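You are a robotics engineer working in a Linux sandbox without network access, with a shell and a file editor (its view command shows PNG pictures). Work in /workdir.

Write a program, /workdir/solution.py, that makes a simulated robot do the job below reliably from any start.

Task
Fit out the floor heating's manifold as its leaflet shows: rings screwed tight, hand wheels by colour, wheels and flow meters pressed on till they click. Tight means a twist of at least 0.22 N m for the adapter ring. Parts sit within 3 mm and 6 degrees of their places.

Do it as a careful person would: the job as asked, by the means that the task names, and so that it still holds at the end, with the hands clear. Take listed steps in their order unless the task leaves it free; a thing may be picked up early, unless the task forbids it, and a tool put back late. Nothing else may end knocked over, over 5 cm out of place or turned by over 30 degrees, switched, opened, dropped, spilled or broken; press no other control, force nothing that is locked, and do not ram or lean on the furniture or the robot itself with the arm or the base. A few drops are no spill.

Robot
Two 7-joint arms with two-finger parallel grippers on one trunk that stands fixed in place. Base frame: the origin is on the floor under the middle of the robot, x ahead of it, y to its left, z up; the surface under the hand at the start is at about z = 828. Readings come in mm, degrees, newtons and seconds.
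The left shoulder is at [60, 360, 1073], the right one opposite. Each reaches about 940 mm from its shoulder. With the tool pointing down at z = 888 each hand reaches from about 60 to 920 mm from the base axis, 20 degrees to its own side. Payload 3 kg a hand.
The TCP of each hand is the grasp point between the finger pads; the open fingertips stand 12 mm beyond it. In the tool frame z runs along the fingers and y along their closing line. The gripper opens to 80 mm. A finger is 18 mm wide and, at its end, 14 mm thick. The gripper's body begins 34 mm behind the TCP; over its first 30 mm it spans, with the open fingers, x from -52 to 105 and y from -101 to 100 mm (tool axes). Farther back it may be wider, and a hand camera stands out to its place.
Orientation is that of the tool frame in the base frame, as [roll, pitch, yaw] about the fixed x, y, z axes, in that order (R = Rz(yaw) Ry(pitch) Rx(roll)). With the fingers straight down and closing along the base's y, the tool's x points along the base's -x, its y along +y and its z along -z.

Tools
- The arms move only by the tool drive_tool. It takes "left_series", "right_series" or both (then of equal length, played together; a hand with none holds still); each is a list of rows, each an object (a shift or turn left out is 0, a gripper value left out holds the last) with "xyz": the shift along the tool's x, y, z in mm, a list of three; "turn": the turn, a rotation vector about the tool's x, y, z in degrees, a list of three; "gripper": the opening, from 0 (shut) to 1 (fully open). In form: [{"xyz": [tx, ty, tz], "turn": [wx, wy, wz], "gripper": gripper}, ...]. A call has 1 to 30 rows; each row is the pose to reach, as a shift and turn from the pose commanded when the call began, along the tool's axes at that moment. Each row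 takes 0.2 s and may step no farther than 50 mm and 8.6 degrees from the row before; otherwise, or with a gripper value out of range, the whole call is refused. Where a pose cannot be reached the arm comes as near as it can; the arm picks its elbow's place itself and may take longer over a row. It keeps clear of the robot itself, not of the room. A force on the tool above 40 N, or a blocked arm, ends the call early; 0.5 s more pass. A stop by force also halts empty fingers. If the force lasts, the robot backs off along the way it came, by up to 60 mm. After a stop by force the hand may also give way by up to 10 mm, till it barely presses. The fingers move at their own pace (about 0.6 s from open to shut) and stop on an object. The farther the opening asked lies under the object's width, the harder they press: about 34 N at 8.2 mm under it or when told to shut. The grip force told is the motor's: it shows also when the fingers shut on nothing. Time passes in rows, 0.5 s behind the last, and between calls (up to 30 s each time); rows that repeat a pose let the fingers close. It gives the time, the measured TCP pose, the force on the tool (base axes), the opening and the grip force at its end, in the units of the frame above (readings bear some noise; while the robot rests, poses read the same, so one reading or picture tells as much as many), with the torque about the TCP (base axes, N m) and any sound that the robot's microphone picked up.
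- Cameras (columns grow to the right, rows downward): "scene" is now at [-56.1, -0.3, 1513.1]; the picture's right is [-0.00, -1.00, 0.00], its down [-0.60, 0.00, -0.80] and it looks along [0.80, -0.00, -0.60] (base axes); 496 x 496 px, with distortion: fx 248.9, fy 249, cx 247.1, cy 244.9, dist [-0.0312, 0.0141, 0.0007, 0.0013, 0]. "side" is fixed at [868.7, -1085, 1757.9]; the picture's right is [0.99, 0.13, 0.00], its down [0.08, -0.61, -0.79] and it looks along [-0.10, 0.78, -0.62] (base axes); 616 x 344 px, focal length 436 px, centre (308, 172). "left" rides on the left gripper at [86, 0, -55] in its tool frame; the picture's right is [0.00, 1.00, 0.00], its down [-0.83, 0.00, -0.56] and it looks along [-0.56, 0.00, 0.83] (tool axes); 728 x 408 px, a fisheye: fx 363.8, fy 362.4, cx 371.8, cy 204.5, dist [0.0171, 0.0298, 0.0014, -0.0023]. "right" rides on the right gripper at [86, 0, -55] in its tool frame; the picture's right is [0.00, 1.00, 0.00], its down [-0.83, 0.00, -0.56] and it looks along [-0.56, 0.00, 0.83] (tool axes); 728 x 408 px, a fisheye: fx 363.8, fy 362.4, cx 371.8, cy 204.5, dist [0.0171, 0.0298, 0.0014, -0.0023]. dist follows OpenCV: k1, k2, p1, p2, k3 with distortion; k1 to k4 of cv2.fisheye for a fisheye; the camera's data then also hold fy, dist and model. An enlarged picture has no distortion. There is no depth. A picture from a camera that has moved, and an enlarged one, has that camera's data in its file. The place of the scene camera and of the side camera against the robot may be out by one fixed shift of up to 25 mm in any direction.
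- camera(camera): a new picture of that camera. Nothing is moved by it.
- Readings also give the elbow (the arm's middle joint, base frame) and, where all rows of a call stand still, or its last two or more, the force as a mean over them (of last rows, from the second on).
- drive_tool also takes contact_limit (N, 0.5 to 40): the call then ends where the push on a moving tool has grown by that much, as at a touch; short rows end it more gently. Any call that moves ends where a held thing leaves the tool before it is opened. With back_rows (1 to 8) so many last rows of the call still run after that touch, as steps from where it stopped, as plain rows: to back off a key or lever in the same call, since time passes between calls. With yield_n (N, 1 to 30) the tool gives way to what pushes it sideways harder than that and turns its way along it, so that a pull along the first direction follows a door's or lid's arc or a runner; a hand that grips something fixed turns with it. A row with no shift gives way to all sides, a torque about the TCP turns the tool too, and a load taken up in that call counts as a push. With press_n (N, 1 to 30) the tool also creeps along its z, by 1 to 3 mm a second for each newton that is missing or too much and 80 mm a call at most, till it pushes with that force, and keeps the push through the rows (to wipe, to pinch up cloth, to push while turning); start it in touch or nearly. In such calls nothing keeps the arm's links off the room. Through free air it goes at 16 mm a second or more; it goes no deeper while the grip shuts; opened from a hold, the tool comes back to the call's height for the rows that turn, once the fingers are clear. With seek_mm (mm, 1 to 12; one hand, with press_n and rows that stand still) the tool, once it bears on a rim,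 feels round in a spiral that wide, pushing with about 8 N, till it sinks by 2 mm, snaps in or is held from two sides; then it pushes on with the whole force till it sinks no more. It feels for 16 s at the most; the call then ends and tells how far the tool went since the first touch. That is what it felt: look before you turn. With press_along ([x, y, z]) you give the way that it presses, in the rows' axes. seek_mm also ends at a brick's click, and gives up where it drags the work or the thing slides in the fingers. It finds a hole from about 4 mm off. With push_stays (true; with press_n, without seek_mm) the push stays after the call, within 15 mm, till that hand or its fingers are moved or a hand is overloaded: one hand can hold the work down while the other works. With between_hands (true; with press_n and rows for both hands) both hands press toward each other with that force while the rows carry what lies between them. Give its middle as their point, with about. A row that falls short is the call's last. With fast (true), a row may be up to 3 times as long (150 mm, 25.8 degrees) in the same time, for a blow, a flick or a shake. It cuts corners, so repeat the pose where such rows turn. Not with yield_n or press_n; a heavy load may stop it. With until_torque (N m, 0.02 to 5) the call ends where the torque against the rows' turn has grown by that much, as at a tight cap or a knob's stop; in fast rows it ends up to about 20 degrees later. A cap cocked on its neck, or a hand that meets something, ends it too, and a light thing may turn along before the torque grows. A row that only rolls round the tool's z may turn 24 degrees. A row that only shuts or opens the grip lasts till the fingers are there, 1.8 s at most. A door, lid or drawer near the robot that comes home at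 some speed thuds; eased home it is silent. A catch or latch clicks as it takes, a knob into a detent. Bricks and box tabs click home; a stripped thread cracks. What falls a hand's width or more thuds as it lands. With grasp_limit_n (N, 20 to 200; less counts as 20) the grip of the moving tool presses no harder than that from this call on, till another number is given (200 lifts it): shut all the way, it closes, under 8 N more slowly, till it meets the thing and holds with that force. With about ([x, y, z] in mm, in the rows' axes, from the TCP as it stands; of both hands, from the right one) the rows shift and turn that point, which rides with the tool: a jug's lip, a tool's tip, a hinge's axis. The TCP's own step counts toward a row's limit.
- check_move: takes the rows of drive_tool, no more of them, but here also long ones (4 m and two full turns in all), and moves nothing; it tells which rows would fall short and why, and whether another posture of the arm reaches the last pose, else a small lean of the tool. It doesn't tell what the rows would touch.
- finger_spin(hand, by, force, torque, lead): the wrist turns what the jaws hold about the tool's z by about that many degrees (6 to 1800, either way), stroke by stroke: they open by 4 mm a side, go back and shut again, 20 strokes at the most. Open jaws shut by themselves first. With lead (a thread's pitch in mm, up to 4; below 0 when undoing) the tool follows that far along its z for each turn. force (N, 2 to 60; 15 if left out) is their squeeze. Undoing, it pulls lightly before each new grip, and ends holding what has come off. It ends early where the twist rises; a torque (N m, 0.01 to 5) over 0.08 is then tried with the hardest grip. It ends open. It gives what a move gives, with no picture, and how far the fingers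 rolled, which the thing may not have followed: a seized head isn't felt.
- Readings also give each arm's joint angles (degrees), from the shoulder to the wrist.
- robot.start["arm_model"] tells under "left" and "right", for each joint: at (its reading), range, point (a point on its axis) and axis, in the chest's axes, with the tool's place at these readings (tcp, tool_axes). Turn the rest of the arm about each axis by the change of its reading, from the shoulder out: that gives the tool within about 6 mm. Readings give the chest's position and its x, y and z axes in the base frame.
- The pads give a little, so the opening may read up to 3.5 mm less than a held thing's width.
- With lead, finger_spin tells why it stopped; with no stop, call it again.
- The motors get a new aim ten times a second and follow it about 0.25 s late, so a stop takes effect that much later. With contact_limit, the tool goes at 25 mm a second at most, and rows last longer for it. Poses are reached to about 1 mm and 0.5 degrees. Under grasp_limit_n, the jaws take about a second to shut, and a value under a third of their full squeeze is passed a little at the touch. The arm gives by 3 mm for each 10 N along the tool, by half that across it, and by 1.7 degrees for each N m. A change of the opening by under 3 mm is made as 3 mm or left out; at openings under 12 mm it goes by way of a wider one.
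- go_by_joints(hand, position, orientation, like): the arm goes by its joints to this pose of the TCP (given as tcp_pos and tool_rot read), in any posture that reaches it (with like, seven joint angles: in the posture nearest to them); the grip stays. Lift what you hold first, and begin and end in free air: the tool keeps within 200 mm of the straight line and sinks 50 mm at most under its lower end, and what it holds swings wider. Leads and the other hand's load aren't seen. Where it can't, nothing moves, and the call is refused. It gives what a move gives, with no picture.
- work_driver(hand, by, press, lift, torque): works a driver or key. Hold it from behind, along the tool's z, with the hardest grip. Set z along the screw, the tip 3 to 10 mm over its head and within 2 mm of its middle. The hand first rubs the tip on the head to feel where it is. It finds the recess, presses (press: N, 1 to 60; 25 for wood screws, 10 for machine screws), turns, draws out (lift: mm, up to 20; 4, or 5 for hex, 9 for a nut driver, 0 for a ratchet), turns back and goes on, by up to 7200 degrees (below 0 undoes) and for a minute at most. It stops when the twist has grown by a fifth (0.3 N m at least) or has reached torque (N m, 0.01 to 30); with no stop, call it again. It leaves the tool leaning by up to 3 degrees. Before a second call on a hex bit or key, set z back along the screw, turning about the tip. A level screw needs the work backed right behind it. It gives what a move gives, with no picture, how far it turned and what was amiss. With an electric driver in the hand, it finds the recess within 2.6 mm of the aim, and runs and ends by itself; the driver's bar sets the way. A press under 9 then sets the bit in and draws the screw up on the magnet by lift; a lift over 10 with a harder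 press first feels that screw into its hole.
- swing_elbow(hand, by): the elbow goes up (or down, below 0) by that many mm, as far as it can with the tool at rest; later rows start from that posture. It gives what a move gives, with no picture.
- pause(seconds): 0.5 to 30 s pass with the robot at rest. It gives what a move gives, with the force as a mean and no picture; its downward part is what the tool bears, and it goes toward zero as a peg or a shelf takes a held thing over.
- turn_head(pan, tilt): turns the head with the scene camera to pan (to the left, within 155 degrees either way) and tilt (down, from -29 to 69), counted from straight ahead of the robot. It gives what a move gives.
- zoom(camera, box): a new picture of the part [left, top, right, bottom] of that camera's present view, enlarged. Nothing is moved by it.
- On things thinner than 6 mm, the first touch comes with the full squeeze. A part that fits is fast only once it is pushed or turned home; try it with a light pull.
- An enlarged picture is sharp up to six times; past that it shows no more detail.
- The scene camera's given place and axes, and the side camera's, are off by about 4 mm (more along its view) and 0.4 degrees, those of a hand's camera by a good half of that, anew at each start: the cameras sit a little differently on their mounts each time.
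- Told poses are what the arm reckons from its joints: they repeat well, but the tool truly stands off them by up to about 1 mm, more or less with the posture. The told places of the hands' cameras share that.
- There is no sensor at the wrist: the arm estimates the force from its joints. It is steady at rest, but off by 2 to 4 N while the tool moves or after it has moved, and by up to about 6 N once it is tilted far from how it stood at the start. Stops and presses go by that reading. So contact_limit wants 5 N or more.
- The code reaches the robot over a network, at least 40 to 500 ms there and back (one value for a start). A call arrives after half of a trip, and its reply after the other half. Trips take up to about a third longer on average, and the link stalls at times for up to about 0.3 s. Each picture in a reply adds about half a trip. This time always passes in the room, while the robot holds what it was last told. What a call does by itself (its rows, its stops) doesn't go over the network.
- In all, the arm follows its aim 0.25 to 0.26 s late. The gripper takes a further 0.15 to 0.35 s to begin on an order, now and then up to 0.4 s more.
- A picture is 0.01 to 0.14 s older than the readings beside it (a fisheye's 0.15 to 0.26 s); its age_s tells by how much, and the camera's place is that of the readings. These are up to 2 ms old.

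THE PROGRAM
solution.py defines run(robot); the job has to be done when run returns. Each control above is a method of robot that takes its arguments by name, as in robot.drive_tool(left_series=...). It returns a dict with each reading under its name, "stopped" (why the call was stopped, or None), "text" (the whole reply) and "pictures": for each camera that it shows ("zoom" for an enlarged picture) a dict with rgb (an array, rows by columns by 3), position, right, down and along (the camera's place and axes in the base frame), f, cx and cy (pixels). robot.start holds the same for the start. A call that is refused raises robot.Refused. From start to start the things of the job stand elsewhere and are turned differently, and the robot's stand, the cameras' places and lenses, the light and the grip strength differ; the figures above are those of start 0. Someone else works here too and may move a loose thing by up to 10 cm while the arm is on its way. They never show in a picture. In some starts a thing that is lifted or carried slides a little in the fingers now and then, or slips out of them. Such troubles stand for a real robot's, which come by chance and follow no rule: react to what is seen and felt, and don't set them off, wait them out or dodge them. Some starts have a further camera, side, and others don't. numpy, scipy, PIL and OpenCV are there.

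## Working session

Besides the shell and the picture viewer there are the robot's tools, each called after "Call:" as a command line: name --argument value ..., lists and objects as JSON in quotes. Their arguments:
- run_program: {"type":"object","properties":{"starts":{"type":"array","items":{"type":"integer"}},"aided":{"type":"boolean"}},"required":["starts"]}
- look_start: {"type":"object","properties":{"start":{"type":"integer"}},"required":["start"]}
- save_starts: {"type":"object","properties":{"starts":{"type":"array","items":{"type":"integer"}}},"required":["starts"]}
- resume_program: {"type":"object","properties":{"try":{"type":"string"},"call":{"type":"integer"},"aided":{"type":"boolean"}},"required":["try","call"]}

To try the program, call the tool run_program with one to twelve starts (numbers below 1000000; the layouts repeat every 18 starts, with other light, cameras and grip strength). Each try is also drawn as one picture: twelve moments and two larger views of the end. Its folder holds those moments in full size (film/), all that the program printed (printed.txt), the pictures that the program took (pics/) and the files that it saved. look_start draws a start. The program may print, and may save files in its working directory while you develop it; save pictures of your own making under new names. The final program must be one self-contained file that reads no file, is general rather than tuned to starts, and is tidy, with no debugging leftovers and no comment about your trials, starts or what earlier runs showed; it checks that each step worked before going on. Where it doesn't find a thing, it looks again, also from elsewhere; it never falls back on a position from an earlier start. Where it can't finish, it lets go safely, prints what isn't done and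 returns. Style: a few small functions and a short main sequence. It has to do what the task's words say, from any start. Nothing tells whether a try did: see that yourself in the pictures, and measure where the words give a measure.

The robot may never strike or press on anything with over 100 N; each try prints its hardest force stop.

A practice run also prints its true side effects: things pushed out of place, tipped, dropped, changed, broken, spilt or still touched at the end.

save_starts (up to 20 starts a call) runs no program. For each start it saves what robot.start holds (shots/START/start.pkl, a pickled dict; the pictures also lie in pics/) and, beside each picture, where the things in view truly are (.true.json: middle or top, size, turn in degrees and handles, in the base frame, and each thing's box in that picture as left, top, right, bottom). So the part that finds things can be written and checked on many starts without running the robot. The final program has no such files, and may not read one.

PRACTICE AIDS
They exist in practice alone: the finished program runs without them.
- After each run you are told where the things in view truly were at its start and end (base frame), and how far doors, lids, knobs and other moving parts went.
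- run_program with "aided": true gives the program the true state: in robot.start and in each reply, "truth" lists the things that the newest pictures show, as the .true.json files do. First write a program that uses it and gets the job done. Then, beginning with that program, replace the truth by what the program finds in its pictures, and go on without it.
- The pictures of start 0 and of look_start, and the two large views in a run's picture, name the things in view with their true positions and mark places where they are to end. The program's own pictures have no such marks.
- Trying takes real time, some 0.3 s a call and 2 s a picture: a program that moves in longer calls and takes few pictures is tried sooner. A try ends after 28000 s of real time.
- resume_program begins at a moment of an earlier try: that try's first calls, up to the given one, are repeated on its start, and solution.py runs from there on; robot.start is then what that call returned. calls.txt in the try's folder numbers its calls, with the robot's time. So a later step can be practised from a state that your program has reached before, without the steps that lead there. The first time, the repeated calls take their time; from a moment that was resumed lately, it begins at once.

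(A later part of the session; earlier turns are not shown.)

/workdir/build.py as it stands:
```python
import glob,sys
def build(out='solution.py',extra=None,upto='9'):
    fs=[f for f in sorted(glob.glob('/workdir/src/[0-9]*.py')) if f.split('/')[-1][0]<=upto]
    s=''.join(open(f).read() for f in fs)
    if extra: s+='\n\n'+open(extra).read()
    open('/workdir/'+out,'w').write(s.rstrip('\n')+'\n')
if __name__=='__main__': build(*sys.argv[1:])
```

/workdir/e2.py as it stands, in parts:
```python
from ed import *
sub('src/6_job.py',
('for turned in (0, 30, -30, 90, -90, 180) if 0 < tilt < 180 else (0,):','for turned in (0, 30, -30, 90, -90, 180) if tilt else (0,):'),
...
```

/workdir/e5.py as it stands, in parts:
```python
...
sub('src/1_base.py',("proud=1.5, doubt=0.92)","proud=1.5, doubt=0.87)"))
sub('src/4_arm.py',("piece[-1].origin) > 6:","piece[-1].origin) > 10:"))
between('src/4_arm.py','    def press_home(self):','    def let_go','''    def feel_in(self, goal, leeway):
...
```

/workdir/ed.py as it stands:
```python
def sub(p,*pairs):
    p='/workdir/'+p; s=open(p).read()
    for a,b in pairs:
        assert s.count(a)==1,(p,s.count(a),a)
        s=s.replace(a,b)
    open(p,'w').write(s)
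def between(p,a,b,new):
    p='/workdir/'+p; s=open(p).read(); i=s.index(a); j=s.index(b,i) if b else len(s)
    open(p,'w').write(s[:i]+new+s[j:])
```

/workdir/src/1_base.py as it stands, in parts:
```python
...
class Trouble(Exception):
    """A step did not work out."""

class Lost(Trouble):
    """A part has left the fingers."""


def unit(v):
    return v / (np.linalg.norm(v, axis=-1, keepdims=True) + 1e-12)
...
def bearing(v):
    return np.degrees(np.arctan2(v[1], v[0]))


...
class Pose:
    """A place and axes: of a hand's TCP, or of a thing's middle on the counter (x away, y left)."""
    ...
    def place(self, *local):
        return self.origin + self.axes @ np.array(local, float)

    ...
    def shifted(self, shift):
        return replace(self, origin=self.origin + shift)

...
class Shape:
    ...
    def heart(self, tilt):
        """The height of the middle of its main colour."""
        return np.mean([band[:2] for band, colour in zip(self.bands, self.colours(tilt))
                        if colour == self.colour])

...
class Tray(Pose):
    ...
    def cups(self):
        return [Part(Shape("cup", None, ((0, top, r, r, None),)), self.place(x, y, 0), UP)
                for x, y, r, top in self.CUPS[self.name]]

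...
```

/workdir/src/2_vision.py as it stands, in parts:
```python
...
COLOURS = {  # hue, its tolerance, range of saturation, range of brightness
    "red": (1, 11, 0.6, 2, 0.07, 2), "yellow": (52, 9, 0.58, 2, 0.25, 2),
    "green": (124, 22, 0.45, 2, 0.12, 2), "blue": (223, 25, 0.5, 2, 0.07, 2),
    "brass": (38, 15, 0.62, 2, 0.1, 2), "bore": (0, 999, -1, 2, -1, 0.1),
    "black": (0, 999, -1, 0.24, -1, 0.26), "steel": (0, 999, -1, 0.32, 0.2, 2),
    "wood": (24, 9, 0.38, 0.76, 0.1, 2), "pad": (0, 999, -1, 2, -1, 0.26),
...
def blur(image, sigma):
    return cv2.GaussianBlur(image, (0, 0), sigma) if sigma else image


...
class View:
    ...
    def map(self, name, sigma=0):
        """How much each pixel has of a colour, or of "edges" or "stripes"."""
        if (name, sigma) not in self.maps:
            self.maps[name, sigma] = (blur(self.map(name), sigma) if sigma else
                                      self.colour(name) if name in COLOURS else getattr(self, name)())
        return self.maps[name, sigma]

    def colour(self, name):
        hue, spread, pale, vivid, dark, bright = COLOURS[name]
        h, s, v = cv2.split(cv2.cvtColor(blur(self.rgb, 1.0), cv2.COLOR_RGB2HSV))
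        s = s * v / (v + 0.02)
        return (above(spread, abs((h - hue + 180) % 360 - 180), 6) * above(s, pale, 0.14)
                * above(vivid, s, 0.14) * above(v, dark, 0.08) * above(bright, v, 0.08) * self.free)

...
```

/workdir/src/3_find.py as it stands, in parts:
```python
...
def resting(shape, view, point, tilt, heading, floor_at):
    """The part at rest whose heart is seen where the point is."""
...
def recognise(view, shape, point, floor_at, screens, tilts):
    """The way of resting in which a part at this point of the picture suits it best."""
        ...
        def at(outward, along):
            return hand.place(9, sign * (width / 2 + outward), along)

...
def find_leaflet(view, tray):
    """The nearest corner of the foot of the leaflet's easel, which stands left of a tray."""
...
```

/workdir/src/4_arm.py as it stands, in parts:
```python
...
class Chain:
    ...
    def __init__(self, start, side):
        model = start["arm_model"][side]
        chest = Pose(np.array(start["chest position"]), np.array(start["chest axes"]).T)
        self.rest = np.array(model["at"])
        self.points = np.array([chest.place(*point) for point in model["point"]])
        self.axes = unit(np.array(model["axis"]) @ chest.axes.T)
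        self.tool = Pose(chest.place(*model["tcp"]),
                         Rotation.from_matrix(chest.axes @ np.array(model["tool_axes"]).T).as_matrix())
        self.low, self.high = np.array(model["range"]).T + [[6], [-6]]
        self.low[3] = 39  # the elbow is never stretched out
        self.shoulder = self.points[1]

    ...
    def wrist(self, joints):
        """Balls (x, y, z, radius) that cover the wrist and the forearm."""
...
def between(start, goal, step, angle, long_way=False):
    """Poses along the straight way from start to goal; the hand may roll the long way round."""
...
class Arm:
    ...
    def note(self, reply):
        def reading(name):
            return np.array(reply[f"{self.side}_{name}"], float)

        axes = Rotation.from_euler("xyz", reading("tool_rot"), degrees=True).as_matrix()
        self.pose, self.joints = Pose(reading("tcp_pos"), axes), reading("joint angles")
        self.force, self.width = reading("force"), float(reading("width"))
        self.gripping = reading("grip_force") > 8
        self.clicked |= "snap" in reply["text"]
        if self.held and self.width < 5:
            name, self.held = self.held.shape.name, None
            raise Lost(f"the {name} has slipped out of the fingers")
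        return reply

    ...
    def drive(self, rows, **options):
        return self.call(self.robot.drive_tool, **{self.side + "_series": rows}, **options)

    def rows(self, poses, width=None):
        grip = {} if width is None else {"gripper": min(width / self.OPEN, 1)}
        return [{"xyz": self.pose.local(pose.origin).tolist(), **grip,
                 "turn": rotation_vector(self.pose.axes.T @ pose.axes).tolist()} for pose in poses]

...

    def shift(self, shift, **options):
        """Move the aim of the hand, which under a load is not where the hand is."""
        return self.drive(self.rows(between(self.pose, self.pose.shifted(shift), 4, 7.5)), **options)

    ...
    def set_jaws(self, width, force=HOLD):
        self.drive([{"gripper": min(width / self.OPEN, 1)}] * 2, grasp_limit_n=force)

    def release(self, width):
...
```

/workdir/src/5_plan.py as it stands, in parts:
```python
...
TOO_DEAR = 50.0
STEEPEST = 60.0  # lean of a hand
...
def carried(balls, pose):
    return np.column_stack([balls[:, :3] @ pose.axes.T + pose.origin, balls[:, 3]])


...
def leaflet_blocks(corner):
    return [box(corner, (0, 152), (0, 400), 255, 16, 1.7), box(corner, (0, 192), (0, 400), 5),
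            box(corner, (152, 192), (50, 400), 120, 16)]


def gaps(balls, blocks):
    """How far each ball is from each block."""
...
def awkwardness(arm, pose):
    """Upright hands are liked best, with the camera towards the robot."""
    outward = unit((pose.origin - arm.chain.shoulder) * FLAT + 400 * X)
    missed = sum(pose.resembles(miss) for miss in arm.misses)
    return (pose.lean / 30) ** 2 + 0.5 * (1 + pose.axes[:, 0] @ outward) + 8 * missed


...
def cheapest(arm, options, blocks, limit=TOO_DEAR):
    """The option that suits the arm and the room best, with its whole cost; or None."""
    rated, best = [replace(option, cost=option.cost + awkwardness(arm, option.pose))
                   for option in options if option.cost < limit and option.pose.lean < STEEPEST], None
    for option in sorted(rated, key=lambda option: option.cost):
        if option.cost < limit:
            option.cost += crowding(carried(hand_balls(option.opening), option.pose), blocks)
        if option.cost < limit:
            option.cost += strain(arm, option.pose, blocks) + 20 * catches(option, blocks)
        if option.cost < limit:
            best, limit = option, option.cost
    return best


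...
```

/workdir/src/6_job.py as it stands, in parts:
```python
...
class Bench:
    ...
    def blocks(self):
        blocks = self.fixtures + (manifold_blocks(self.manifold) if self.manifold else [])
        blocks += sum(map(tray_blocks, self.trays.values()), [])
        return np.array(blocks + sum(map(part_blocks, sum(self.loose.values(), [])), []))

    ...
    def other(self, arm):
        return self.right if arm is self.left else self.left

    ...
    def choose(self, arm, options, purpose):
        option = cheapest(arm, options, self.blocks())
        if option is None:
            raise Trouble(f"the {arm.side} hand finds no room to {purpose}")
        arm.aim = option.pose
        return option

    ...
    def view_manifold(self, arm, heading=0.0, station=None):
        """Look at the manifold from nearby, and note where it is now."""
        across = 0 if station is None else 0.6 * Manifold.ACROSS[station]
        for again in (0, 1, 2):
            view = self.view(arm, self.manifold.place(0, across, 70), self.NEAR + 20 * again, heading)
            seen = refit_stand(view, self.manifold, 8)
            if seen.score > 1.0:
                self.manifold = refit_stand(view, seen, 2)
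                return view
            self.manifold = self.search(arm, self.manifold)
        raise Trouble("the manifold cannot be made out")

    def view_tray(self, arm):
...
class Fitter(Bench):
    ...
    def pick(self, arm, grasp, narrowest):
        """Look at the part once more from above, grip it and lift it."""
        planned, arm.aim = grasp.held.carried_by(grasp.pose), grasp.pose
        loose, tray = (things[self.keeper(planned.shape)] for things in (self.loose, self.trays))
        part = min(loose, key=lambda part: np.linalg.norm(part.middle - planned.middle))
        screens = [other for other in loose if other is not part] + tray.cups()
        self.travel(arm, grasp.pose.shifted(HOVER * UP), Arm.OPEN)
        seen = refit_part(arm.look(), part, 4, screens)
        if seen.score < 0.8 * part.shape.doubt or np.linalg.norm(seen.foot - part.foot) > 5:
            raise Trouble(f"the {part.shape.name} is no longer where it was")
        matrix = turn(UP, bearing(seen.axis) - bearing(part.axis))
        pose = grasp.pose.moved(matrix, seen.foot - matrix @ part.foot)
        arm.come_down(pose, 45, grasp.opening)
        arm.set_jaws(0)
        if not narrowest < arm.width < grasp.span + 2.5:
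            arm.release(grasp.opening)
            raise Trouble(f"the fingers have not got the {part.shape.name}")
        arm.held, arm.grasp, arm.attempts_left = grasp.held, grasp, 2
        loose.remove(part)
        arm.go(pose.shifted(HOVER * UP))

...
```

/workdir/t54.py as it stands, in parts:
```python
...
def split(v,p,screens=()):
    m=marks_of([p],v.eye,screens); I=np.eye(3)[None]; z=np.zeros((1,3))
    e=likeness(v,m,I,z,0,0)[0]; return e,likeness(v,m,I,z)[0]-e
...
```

```bash
cd /workdir && for s in 200 205 206; do grep -n "something is in the way" -B4 -A3 runs/044_start$s/log.txt | cut -c1-230; echo; done; grep -n "have not got" -B5 -A2 runs/044_start208/log.txt | cut -c1-230;  grep -n "has shifted" -B7 -A8 runs/044_start209/log.txt | cut -c1-200; grep -h -B1 "set_jaws" runs/04[01]_*/log.txt runs/039_*/log.txt runs/044_*/log.txt | grep "\* drive" | grep -v "torque grew" | cut -c1-220
```

```text
207-[ 456  861]   survey red[ 715. -312.]t0:1.98 blu[ 789. -293.]t0:1.97 gre[ 700. -381.]t0:1.97 flo[ 781. -490.]t0:1.59 flo[ 707. -489.]t0:1.58 yel[ 818. -374.]t0:1.86 flo[ 743. -437.]t0:1.57 flo[ 832. -468.]t97:1.11
208-[ 456  861]   pick right <opt 0.4 at [ 715.4 -311.6  862.6] h24 lean12 span42+16>
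209-[ 458  866]     see/pick d[-0.2  0.3  0. ] turn 0.0 s1.90
210-[ 462  873]     feel_to True miss [ 0.8  0.6 20.2] F[-1.5  0.4  0.3]
211:[ 462  873]     TROUBLE something is in the way of the right fingers 
212-[ 463  874] fit red hand wheel 0
213-[ 465  877]   survey red[ 749. -361.]t0:1.99 blu[ 789. -293.]t0:1.92 gre[ 700. -381.]t0:1.90 flo[ 708. -489.]t0:1.59 flo[ 782. -490.]t0:1.57 yel[ 818. -374.]t0:1.83 flo[ 743. -437.]t0:1.52 flo[ 832. -469.]t97:1.09
214-[ 465  877]   pick right <opt 0.4 at [ 749.5 -361.1  862.6] h-24 lean12 span42+16>

380-[ 675 1093]   survey flo[ 524. -457.]t97:1.38
381-[ 675 1093]   pick right <opt 14.6 at [ 524.8 -409.8  850.3] h89 lean46 span16+16>
382-[ 678 1100]     see/pick d[-0.8 -1.4  0. ] turn 1.5 s1.55
383-[ 682 1107]     feel_to True miss [0.1 0.2 5.4] F[-0.5  0.   0.9]
384:[ 682 1107]     TROUBLE something is in the way of the right fingers 
385-[ 683 1108] fit flow meter 3
386-[ 687 1117]   sightings flo[ 525. -427.]t97b89:1.44 r20
387-[ 687 1117]   survey flo[ 524. -458.]t97:1.44

426-[ 760 1292]   survey flo[ 772. -224.]t97:1.51
427-[ 760 1292]   pick right <opt 7.4 at [ 725.6 -213.2  850.1] h167 lean52 span16+16>
428-[ 763 1301]     see/pick d[0.3 0.8 0. ] turn 0.5 s1.24
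429-[ 767 1308]     feel_to True miss [-0.1 -0.4  1.8] F[ 0.2  0.1 -0.1]
430:[ 767 1308]     TROUBLE something is in the way of the right fingers 
431-[ 771 1319] * go_by_joints [430.2, -420.1, 1130.3] [-180.0, 0.0, -179.9] F [0.9, 0.3, -0.8] M [-0.03, 0.14, 0.13] w 31.9 g 0.1 q4 141.8  []
432-[ 771 1319] fit flow meter 3
433-[ 775 1325]   sightings flo[ 742. -217.]t97b167:1.50 r20

52-[  88  131]   pick left <opt 0.4 at [715.6 209.2 871.6] h-12 lean12 span15+16>
53-[  90  135]     see/pick d[-0.7  1.2  0. ] turn 0.0 s1.59
54-[  94  141]     feel_to False miss [ 0.2 -0.1 -0.4] F[ 0.   0.2 -0.4]
55-[  98  146]     set_jaws 0 w0.0 F[0.6 0.5 0.4]
56-[  99  148]     set_jaws 31 w31.0 F[0.7 0.5 0.4]
57:[  99  148]     TROUBLE the fingers have not got the valve insert 
58-[ 100  149] fit valve insert 1
59-[ 104  155]   sightings val[730. 317.]t79b-96:1.36 r20
383-[ 696 1204]   put_in right 3
384-[ 696 1204]     choose fit the flow meter <opt 3.1 at [ 615.5 -155.4  925. ] h30 lean51 span16+10>
385-[ 699 1212]     view_manifold <[661.7 -60.  828. ] y-1.6 s1.36>
386-[ 699 1212]     see/held d[ 1.   0.6 -0.8] foot[ 1.   0.6 -0.9] turn -0.1 s0.53
387-[ 699 1212]     choose fit the flow meter <opt 3.1 at [ 614.4 -156.9  924.7] h30 lean51 span16+10>
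388-[ 704 1224]     feel_to False miss [-0.5  0.7 -0.2] F[ 1.3 -2.5  2.8]
389-[ 706 1225]     see/held d[0.1 0.1 0. ] foot[-0.7 -0.4  0. ] turn 1.8 s0.48
390:[ 706 1225]     TROUBLE the flow meter has shifted in the fingers 
391-[ 709 1232] * go_by_joints [430.2, -419.9, 1129.7] [-179.9, -0.2, 179.7] F [0.0, -2.2, 0.1] M [0.2, 0.05, 0.02] w 14.8 g 29.2 q4 141.8  []
392-[ 709 1232] fit flow meter 3
393-[ 709 1232]   put_in right 3
394-[ 709 1232]     choose fit the flow meter <opt 3.4 at [ 617.  -158.9  924.7] h50 lean53 span16+10>
395-[ 711 1235]     view_manifold <[661.9 -60.2 828. ] y-1.5 s1.19>
396-[ 711 1235]     see/held d[ 0.8  0.8 -1. ] foot[ 0.8  0.8 -1. ] turn 0.0 s0.62
397-[ 711 1235]     choose fit the flow meter <opt 3.1 at [ 616.9 -159.8  924.8] h50 lean51 span16+10>
398-[ 715 1244]     feel_to False miss [ 0.4 -0.2 -0.2] F[ 2.3 -2.5  2. ]
[  53   91]     * drive_tool [754.6, -164.4, 932.1] [179.8, 24.5, 140.1] F [3.4, 1.3, 0.1] M [-0.07, 0.25, -0.15] w 14.0 g 36.8 q4 49.8  []
[ 213  351]     * drive_tool [757.9, -102.9, 922.4] [-179.8, 24.4, 169.8] F [1.9, 3.8, 10.4] M [-0.09, 0.44, -0.17] w 35.0 g 36.8 q4 65.8  []
[ 269  445]     * drive_tool [762.5, 20.6, 919.2] [180.0, 1.9, 160.0] F [-1.1, 4.7, 9.5] M [-0.03, 0.23, 0.02] w 35.3 g 36.9 q4 61.1  []
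[  83  126]     * drive_tool [706.2, -89.5, 927.8] [-179.9, 12.2, 160.2] F [-2.0, 0.9, 3.3] M [0.13, 0.01, 0.21] w 14.1 g 34.1 q4 73.8  []
[ 112  168]     * drive_tool [707.0, -27.7, 926.2] [-179.8, 1.6, 159.7] F [-1.7, 1.7, 5.5] M [-0.01, 0.04, 0.26] w 14.1 g 33.9 q4 72.4  []
[ 166  247]     * drive_tool [704.2, -151.8, 920.9] [179.9, 12.9, 149.9] F [-1.5, 2.3, 4.0] M [0.1, -0.02, 0.19] w 34.6 g 33.1 q4 58.5  []
[  52   77]     * drive_tool [742.7, -173.3, 934.0] [180.0, 25.3, 140.0] F [-0.9, 1.5, 0.6] M [-0.07, 0.14, -0.03] w 14.0 g 24.8 q4 52.8  []
[  98  143]     * drive_tool [738.2, -110.8, 933.5] [180.0, 13.4, 150.0] F [-1.0, 0.5, 0.1] M [-0.14, 0.01, 0.07] w 14.0 g 24.6 q4 56.9  []
[ 160  273]     * drive_tool [804.6, 169.1, 927.9] [179.9, 12.9, 169.8] F [3.6, 1.6, 3.5] M [0.02, -0.06, 0.11] w 13.9 g 37.9 q4 82.0  []
[ 312  462]     * drive_tool [806.1, 113.0, 922.2] [179.9, 13.7, 170.1] F [-3.8, 3.5, 8.7] M [-0.2, 0.05, 0.01] w 35.3 g 22.7 q4 76.5  []
[ 242  389]     * drive_tool [768.4, 20.7, 920.9] [-179.9, 13.8, 160.3] F [-2.7, 1.3, 9.6] M [0.07, -0.08, 0.14] w 34.6 g 30.8 q4 76.6  []
[ 133  238]     * drive_tool [794.0, 18.8, 928.6] [-179.9, 12.9, 160.1] F [-1.0, 0.6, 1.4] M [-0.03, -0.07, 0.29] w 14.0 g 33.3 q4 65.6  []
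[ 175  266]     * drive_tool [779.4, -165.4, 922.6] [179.8, -44.2, -9.6] F [1.7, -2.2, -0.9] M [-0.08, 0.01, 0.12] w 35.1 g 30.0 q4 53.0 stopped in row 5 (left hand): it sank and bears again, or is held from two sides; t
[  76  104]     * drive_tool [740.1, 47.7, 926.2] [179.8, 1.7, 160.3] F [0.7, 0.5, 1.5] M [-0.01, 0.09, 0.03] w 14.2 g 22.7 q4 74.9  []
[  54   78]     * drive_tool [753.8, -4.1, 929.2] [179.9, 11.8, 160.1] F [-0.4, -0.2, 2.7] M [0.1, 0.0, 0.09] w 13.8 g 33.4 q4 74.9  []
[ 230  332]     * drive_tool [752.3, -3.7, 918.3] [179.8, 2.7, 160.2] F [-0.2, 2.7, 9.1] M [0.24, 0.12, 0.28] w 35.4 g 30.3 q4 61.5  []
[ 214  289]     * drive_tool [649.8, 17.4, 919.5] [179.7, 2.8, 160.0] F [-4.7, 3.8, 10.8] M [-0.05, 0.1, 0.32] w 34.7 g 30.4 q4 97.7  []
[  52   94]     * drive_tool [754.0, -163.3, 928.6] [179.8, 25.5, 140.0] F [-1.5, 1.8, 1.9] M [-0.14, -0.05, 0.19] w 14.0 g 33.6 q4 52.7  []
[ 137  239]     * drive_tool [760.7, 22.8, 932.2] [-179.9, -0.1, 160.0] F [-0.3, -0.7, 2.3] M [0.14, 0.01, 0.09] w 14.0 g 34.2 q4 58.0  []
[ 196  339]     * drive_tool [755.0, -101.3, 921.9] [179.9, 25.6, 150.3] F [-0.2, 0.9, 8.6] M [0.04, 0.17, 0.22] w 34.8 g 33.3 q4 71.3  []
[ 226  394]     * drive_tool [756.7, -39.4, 920.8] [179.7, 13.3, 150.2] F [-4.2, 4.1, 9.0] M [0.07, -0.12, 0.27] w 34.4 g 31.9 q4 69.3  []
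[  53   83]     * drive_tool [742.8, -174.6, 932.2] [179.6, 24.7, 139.8] F [1.1, -0.6, 1.4] M [0.18, 0.19, 0.07] w 14.0 g 34.1 q4 52.8  []
[ 111  167]     * drive_tool [735.0, -50.2, 930.8] [179.7, 13.0, 160.1] F [0.4, 1.8, -0.6] M [-0.2, 0.04, 0.03] w 14.0 g 34.1 q4 73.9  []
[ 142  212]     * drive_tool [731.7, 11.8, 930.6] [179.8, 0.4, 160.0] F [1.8, -0.9, 0.3] M [-0.05, 0.26, 0.13] w 13.7 g 34.2 q4 69.5  []
[ 259  383]     * drive_tool [731.7, 12.2, 920.0] [-179.7, 1.1, 160.2] F [-2.1, 3.2, 9.4] M [-0.02, 0.28, 0.07] w 34.9 g 34.2 q4 71.0  []
[ 142  200]     * drive_tool [783.4, -51.8, 931.4] [179.7, 24.4, 159.7] F [1.8, 0.1, 0.2] M [0.36, 0.25, -0.2] w 13.9 g 24.7 q4 70.6  []
[  77  115]     * drive_tool [802.2, -10.0, 929.0] [179.8, 25.2, 160.2] F [-3.1, 2.5, 6.5] M [0.29, 0.08, 0.11] w 13.7 g 31.4 q4 72.7  []
[ 105  156]     * drive_tool [803.8, 51.7, 930.2] [-179.8, 12.3, 160.1] F [-0.5, 1.7, 0.4] M [0.23, 0.12, 0.14] w 14.0 g 31.6 q4 66.7  []
[ 164  243]     * drive_tool [806.2, 175.2, 932.5] [179.9, 9.5, 170.2] F [-0.3, -2.3, -0.1] M [0.33, 0.12, 0.18] w 13.7 g 31.2 q4 77.8  []
[  54   82]     * drive_tool [740.1, -72.5, 934.3] [179.9, 12.8, 160.1] F [0.0, 3.9, 0.5] M [0.15, 0.19, 0.09] w 13.9 g 32.4 q4 66.2  []
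[  80  120]     * drive_tool [742.3, -10.2, 928.1] [-179.9, 1.1, 160.2] F [0.4, 1.5, 1.6] M [-0.04, 0.12, 0.11] w 14.0 g 30.5 q4 61.4  []
[ 137  197]     * drive_tool [746.1, 113.1, 926.3] [-179.9, 1.1, 169.9] F [1.6, 4.0, 1.2] M [0.1, 0.26, 0.09] w 14.0 g 32.1 q4 81.3  []
[  54   86]     * drive_tool [734.3, -3.6, 925.3] [179.9, 0.1, 160.2] F [-0.4, 0.0, 4.3] M [0.08, 0.05, 0.05] w 13.9 g 27.2 q4 64.7  []
[ 223  374]     * drive_tool [781.9, -113.2, 921.6] [180.0, 25.0, 149.9] F [8.3, -4.4, 2.6] M [0.2, 0.17, 0.1] w 34.6 g 30.7 q4 55.5  []
[ 658 1113]     * drive_tool [579.0, -288.8, 855.9] [179.5, 25.1, -121.0] F [1.3, -0.7, 0.5] M [-0.01, 0.19, -0.1] w 26.0 g 1.4 q4 136.0  the force on the tool passed its limit at 40 N (the readings are from after the st
[ 171  278]     * drive_tool [723.8, 186.4, 928.8] [179.7, 51.5, 139.8] F [-1.0, 2.7, 9.8] M [-0.17, -0.05, -0.13] w 13.6 g 26.2 q4 107.7  []
[  53   91]     * drive_tool [746.0, -1.8, 926.0] [179.8, 1.8, 160.0] F [5.4, 2.0, -1.1] M [-0.14, 0.03, 0.05] w 14.1 g 29.8 q4 63.0  []
[  52   81]     * drive_tool [674.0, -105.0, 930.1] [-180.0, 0.8, 159.9] F [1.0, -0.6, 1.5] M [-0.01, -0.05, 0.15] w 13.8 g 33.1 q4 63.7  []
[  80  123]     * drive_tool [662.6, -44.5, 929.3] [-179.9, 1.3, 160.2] F [0.3, -0.3, 2.2] M [-0.1, -0.1, 0.28] w 13.6 g 33.2 q4 82.6 stopped in row 5 (left hand): it sank and bears again, or is held from two sides; the 
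[ 107  162]     * drive_tool [652.2, 15.4, 929.3] [179.7, 0.0, 160.0] F [1.5, 1.9, 1.4] M [-0.33, 0.15, 0.15] w 13.9 g 32.8 q4 93.8  []
[ 135  178]     * drive_tool [770.5, 20.7, 935.1] [-179.8, 12.3, 160.3] F [-0.3, 5.1, 2.6] M [-0.11, 0.22, 0.03] w 13.8 g 23.1 q4 73.9  []
[ 166  227]     * drive_tool [776.8, -165.4, 922.1] [-179.8, -45.8, -20.1] F [-2.8, 4.1, 10.0] M [-0.12, 0.12, -0.17] w 35.4 g 22.8 q4 56.5  []
[ 256  349]     * drive_tool [769.7, 20.6, 919.7] [-179.8, 13.5, 160.5] F [-6.3, 3.5, 10.5] M [-0.1, 0.16, 0.09] w 34.5 g 22.8 q4 76.1  []
[  52   79]     * drive_tool [754.5, -163.2, 928.7] [-179.9, 25.6, 140.5] F [1.3, -0.1, 1.5] M [0.07, 0.14, 0.22] w 14.0 g 32.2 q4 52.5  []
[ 178  264]     * drive_tool [758.7, 18.2, 927.7] [-180.0, -44.4, 50.0] F [-5.0, -0.4, 0.8] M [0.22, 0.02, 0.27] w 13.6 g 32.3 q4 68.1  []
[ 199  307]     * drive_tool [703.1, -89.9, 921.2] [-179.9, 13.5, 150.1] F [-1.9, 4.3, 10.0] M [-0.12, 0.23, 0.09] w 34.4 g 33.4 q4 77.0  []
[ 186  260]     * drive_tool [686.3, 27.9, 919.4] [179.9, 2.3, 160.1] F [-4.2, 2.2, 10.8] M [0.09, -0.22, -0.12] w 34.4 g 31.8 q4 89.2  []
[ 219  305]     * drive_tool [690.2, 88.9, 919.5] [179.8, 2.6, 169.9] F [-5.5, 3.4, 9.1] M [0.2, -0.17, -0.11] w 34.4 g 31.2 q4 96.0  []
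```

```bash
cd /workdir && python3 - <<'E'
from ed import *
sub('src/4_arm.py',
('''        self.drive([{"gripper": min(width / self.OPEN, 1)}] * 2, grasp_limit_n=force)
''','''        return self.drive([{"gripper": min(width / self.OPEN, 1)}] * 2, grasp_limit_n=force)
'''))
sub('src/6_job.py',
('''        arm.set_jaws(0)
        if not narrowest < arm.width < grasp.span + 2.5:
''','''        jammed = arm.set_jaws(0)["stopped"]
        if jammed or not narrowest < arm.width < grasp.span + 2.5:
'''))
E
python3 build.py /tmp/clean.py; python3 - <<'E'
import ast,re,collections
src=open('/tmp/clean.py').read(); t=ast.parse(src)
words=collections.Counter()
for n in ast.walk(t):
    if isinstance(n,ast.Name) and isinstance(n.ctx,ast.Load): words[n.id]+=1
    if isinstance(n,ast.Attribute) and isinstance(n.ctx,ast.Load): words[n.attr]+=1
    if isinstance(n,ast.Constant) and isinstance(n.value,str): words[n.value]+=1
defs=[]
for n in ast.walk(t):
    if isinstance(n,(ast.FunctionDef,ast.ClassDef)): defs.append(n.name)
    if isinstance(n,ast.Name) and isinstance(n.ctx,ast.Store): defs.append(n.id)
    if isinstance(n,ast.Attribute) and isinstance(n.ctx,ast.Store): defs.append(n.attr)
    if isinstance(n,ast.alias): defs.append(n.asname or n.name)
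    if isinstance(n,ast.arg): defs.append(n.arg)
print('unused',sorted({d for d in defs if not words[d]}))
print('once', [d for d in ('Lost','pad_reach','block','box') if True], words['Lost'])
# unused locals/args per function
for f in ast.walk(t):
    if isinstance(f,ast.FunctionDef):
        st={n.id for n in ast.walk(f) if isinstance(n,ast.Name) and isinstance(n.ctx,ast.Store)}|{a.arg for a in f.args.args}
        ld={n.id for n in ast.walk(f) if isinstance(n,ast.Name) and isinstance(n.ctx,ast.Load)}
        u=st-ld-{'_','self'}
        if u: print(f.name,u)
        if f.end_lineno-f.lineno>22: print('long',f.name,f.end_lineno-f.lineno)
L=src.split('\n'); print(len(L), [(i+1,len(l)) for i,l in enumerate(L) if len(l)>100])
E
```

```text
Traceback (most recent call last):
  File "/workdir/build.py", line 7, in <module>
    if __name__=='__main__': build(*sys.argv[1:])
                             ~~~~~^^^^^^^^^^^^^^^
  File "/workdir/build.py", line 6, in build
    open('/workdir/'+out,'w').write(s.rstrip('\n')+'\n')
    ~~~~^^^^^^^^^^^^^^^^^^^^^
FileNotFoundError: [Errno 2] No such file or directory: '/workdir//tmp/clean.py'
Traceback (most recent call last):
  File "<stdin>", line 2, in <module>
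FileNotFoundError: [Errno 2] No such file or directory: '/tmp/clean.py'
```

```bash
cd /workdir && python3 build.py clean.py; cat > lint.py <<'E'
import ast,re,collections
src=open('/workdir/clean.py').read(); t=ast.parse(src)
words=collections.Counter()
for n in ast.walk(t):
    if isinstance(n,ast.Name) and isinstance(n.ctx,ast.Load): words[n.id]+=1
    if isinstance(n,ast.Attribute) and isinstance(n.ctx,ast.Load): words[n.attr]+=1
    if isinstance(n,ast.Constant) and isinstance(n.value,str): words[n.value]+=1
defs=[]
for n in ast.walk(t):
    if isinstance(n,(ast.FunctionDef,ast.ClassDef)): defs.append(n.name)
    if isinstance(n,ast.Name) and isinstance(n.ctx,ast.Store): defs.append(n.id)
    if isinstance(n,ast.Attribute) and isinstance(n.ctx,ast.Store): defs.append(n.attr)
    if isinstance(n,ast.alias): defs.append(n.asname or n.name)
    if isinstance(n,ast.arg): defs.append(n.arg)
print('unused',sorted({d for d in defs if not words[d]}), 'Lost', words['Lost'])
for f in ast.walk(t):
    if isinstance(f,ast.FunctionDef):
        st={n.id for n in ast.walk(f) if isinstance(n,ast.Name) and isinstance(n.ctx,ast.Store)}|{a.arg for a in f.args.args}
        ld={n.id for n in ast.walk(f) if isinstance(n,ast.Name) and isinstance(n.ctx,ast.Load)}
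        u=st-ld-{'_','self'}
        if u: print(f.name,u)
        if f.end_lineno-f.lineno>22: print('long',f.name,f.end_lineno-f.lineno)
L=src.split('\n'); print(len(L), [(i+1,len(l)) for i,l in enumerate(L) if len(l)>100])
E
python3 lint.py; awk 'length>100{print FILENAME":"FNR": "$0}' src/*.py
```

```text
unused ['__init__', 'run'] Lost 1
long colour_spots 25
long pinches 24
1631 [(138, 102), (157, 105), (316, 102), (583, 103), (668, 103), (868, 101), (1050, 101), (1056, 102), (1161, 102), (1189, 104), (1275, 102), (1318, 103), (1334, 109), (1510, 102), (1513, 101), (1582, 101)]
src/1_base.py:138:         return np.array([mirrored if band[4] == "mirror" else band[4] for band in self.bands], object)
src/1_base.py:157:                 (20, 23, 11.8, 11.8, "steel"), (23, 36, 7.7, 7.7, "steel"), (36, 41, 1.5, 1.5, "steel")),
src/2_vision.py:54:                                       self.colour(name) if name in COLOURS else getattr(self, name)())
src/3_find.py:60:             part = resting(shape, view, part.at(shape.heart(tilt)), tilt, bearing(part.axis), floor_at)
src/4_arm.py:15:                          Rotation.from_matrix(chest.axes @ np.array(model["tool_axes"]).T).as_matrix())
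src/4_arm.py:215:         return self.drive(self.rows(between(self.pose, self.pose.shifted(shift), 4, 7.5)), **options)
src/5_plan.py:147:     return gaps(carried(np.vstack([swept, swept * [1, -1, 1, 1]]), option.pose), blocks).min() < -0.3
src/5_plan.py:153:                    for option in options if option.cost < limit and option.pose.lean < STEEPEST], None
src/5_plan.py:258:     for height, back, right in ((0, 0, 0), (1020, 0, 0), (1020, 50, 0), (1000, 0, 70), (1060, 120, 0),
src/5_plan.py:286:         room = np.array([gaps(np.vstack([carried(balls, pose), arm.chain.wrist(joints)]), blocks).min(0)
src/6_job.py:76:             view = self.view(arm, self.manifold.place(0, across, 70), self.NEAR + 20 * again, heading)
src/6_job.py:119:         self.fixtures += leaflet_blocks(find_leaflet(self.view_tray(self.left), self.trays[self.left]))
src/6_job.py:135:         return [recognise(view, shape, point, self.floor_at, self.trays[arm].cups(), shape.tilts + odd_tilts)
src/6_job.py:311:         """The arm that is to fit a part: its keeper, unless the other reaches the seat far better."""
src/6_job.py:314:         better = cheapest(self.other(arm), grasps, self.blocks(), own.cost - 12 if own else TOO_DEAR)
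src/6_job.py:383:             self.manifold = self.manifold.shifted(max(pose.origin[0] - arm.pose.origin[0], 0) * back)
```

```bash
cd /workdir && python3 - <<'E'
from ed import *
sub('src/1_base.py',
('''class Lost(Trouble):
    """A part has left the fingers."""


''',''),
('''        return np.array([mirrored if band[4] == "mirror" else band[4] for band in self.bands], object)
''','''        return np.array([mirrored if colour == "mirror" else colour
                         for *_, colour in self.bands], object)
'''),
('''                (20, 23, 11.8, 11.8, "steel"), (23, 36, 7.7, 7.7, "steel"), (36, 41, 1.5, 1.5, "steel")),
''','''                (20, 23, 11.8, 11.8, "steel"), (23, 36, 7.7, 7.7, "steel"),
                (36, 41, 1.5, 1.5, "steel")),
'''))
sub('src/2_vision.py',
('''            self.maps[name, sigma] = (blur(self.map(name), sigma) if sigma else
                                      self.colour(name) if name in COLOURS else getattr(self, name)())
''','''            self.maps[name, sigma] = (blur(self.map(name), sigma) if sigma else
                                      self.colour(name) if name in COLOURS else
                                      getattr(self, name)())
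'''))
sub('src/3_find.py',
('''            part = resting(shape, view, part.at(shape.heart(tilt)), tilt, bearing(part.axis), floor_at)
''','''            heart = part.at(shape.heart(tilt))
            part = resting(shape, view, heart, tilt, bearing(part.axis), floor_at)
'''))
sub('src/4_arm.py',
('''        self.tool = Pose(chest.place(*model["tcp"]),
                         Rotation.from_matrix(chest.axes @ np.array(model["tool_axes"]).T).as_matrix())
''','''        orientation = Rotation.from_matrix(chest.axes @ np.array(model["tool_axes"]).T)
        self.tool = Pose(chest.place(*model["tcp"]), orientation.as_matrix())
'''),
('raise Lost(','raise Trouble('),
('''        return self.drive(self.rows(between(self.pose, self.pose.shifted(shift), 4, 7.5)), **options)
''','''        return self.drive(self.rows(between(self.pose, self.pose.shifted(shift), 4, 7.5)))
'''),
('def shift(self, shift, **options):','def shift(self, shift):'))
sub('src/5_plan.py',
('''    return gaps(carried(np.vstack([swept, swept * [1, -1, 1, 1]]), option.pose), blocks).min() < -0.3
''','''    swept = np.vstack([swept, swept * [1, -1, 1, 1]])
    return gaps(carried(swept, option.pose), blocks).min() < -0.3
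'''),
('''    rated, best = [replace(option, cost=option.cost + awkwardness(arm, option.pose))
                   for option in options if option.cost < limit and option.pose.lean < STEEPEST], None
''','''    rated = [replace(option, cost=option.cost + awkwardness(arm, option.pose))
             for option in options if option.cost < limit and option.pose.lean < STEEPEST]
    best = None
'''),
('''    for height, back, right in ((0, 0, 0), (1020, 0, 0), (1020, 50, 0), (1000, 0, 70), (1060, 120, 0),
                                (1060, 50, 120), (1110, 50, 0), (1110, 200, 80)):
''','''    for height, back, right in ((0, 0, 0), (1020, 0, 0), (1020, 50, 0), (1000, 0, 70),
                                (1060, 120, 0), (1060, 50, 120), (1110, 50, 0), (1110, 200, 80)):
'''),
('''        room = np.array([gaps(np.vstack([carried(balls, pose), arm.chain.wrist(joints)]), blocks).min(0)
                         for pose, joints in zip(*way)])
''','''        room = np.array([gaps(np.vstack([carried(balls, pose), arm.chain.wrist(joints)]), blocks)
                         for pose, joints in zip(*way)]).min(1)
'''))
sub('src/6_job.py',
('''        for again in (0, 1, 2):
            view = self.view(arm, self.manifold.place(0, across, 70), self.NEAR + 20 * again, heading)
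''','''        for farther in (0, 20, 40):
            view = self.view(arm, self.manifold.place(0, across, 70), self.NEAR + farther, heading)
'''),
('''        self.fixtures += leaflet_blocks(find_leaflet(self.view_tray(self.left), self.trays[self.left]))
''','''        view = self.view_tray(self.left)
        self.fixtures += leaflet_blocks(find_leaflet(view, self.trays[self.left]))
'''),
('''        return [recognise(view, shape, point, self.floor_at, self.trays[arm].cups(), shape.tilts + odd_tilts)
''','''        cups, tilts = self.trays[arm].cups(), shape.tilts + odd_tilts
        return [recognise(view, shape, point, self.floor_at, cups, tilts)
'''),
('''"""The arm that is to fit a part: its keeper, unless the other reaches the seat far better."""''',
 '''"""The arm to fit a part: its keeper, unless the other reaches the seat far better."""'''),
('''        better = cheapest(self.other(arm), grasps, self.blocks(), own.cost - 12 if own else TOO_DEAR)
        return self.other(arm) if better else arm
''','''        limit = own.cost - 12 if own else TOO_DEAR
        return self.other(arm) if cheapest(self.other(arm), grasps, self.blocks(), limit) else arm
'''),
('''            self.manifold = self.manifold.shifted(max(pose.origin[0] - arm.pose.origin[0], 0) * back)
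''','''            drawn = max(pose.origin[0] - arm.pose.origin[0], 0)
            self.manifold = self.manifold.shifted(drawn * back)
'''))
E
grep -n "\.shift(" src/*.py; grep -n Lost src/*.py log.py; python3 build.py clean.py; python3 lint.py; python3 -c "import clean"; python3 build.py; cmp solution.py clean.py; grep -n "#" solution.py | cut -c1-140; grep -n -i "print\|open(" solution.py
```

```text
src/4_arm.py:190:            if self.shift(-2.5 * UP)["stopped"]:
src/4_arm.py:194:        self.shift((self.pose.origin[2] - aim) * UP)
src/4_arm.py:199:        self.shift(0.5 * UP)
src/6_job.py:384:            arm.shift(-12 * back)
unused ['__init__', 'run'] Lost 0
long colour_spots 25
long pinches 24
1636 []
17:LEAD = 1.5  # of the rings' thread
99:# ------------------------------------------------------------------------------- the things
121:    doubt: float = 1.15  # a lower likeness than this is taken for something else
241:    REPEATS = (-62.0, 62.0)  # shifted sideways by these, it looks much the same
262:# ----------------------------------------------------------------------------------- seeing
264:COLOURS = {  # hue, its tolerance, range of saturation, range of brightness
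656:# --------------------------------------------------------------------------------- the arms
670:        self.low[3] = 39  # the elbow is never stretched out
747:        self.attempts_left = 0  # before the held part is better laid down and taken anew
748:        self.aim, self.misses = None, []  # the pose last chosen, and those that led to trouble
906:# --------------------------------------------------------------------------------- planning
908:PAD = ((0, -6), (0, 12), (14.5, 12), (14.5, -6))  # outlines: outward from the jaw, along the tool
910:TOP, MARGIN = 7, 8  # columns of a block
912:STEEPEST = 60.0  # lean of a hand
913:HOVER = 65.0  # from this high over its goal the hand comes straight down
914:BEHIND = {  # room that is left to other things: from how far back, how far to the left, how high
1204:# --------------------------------------------------------------------------------- the room
1208:    CLOSE, NEAR, FAR = 115.0, 135.0, 225.0  # from where a part, the manifold, a tray are looked at
1209:    PROPPED = (62, 46, 31, 112)  # tilts of a part that leans on something
1217:        self.chance = np.random.default_rng(0)  # so that a second search looks from elsewhere
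1382:# --------------------------------------------------------------------------------- the work
1386:    TOPPLING = 100.0  # let go at this tilt, a part that stood on its head settles on its side
1634:        print(f"Stopped, because {trouble}. Not done: {', '.join(step[0] for step in todo)}.")
```

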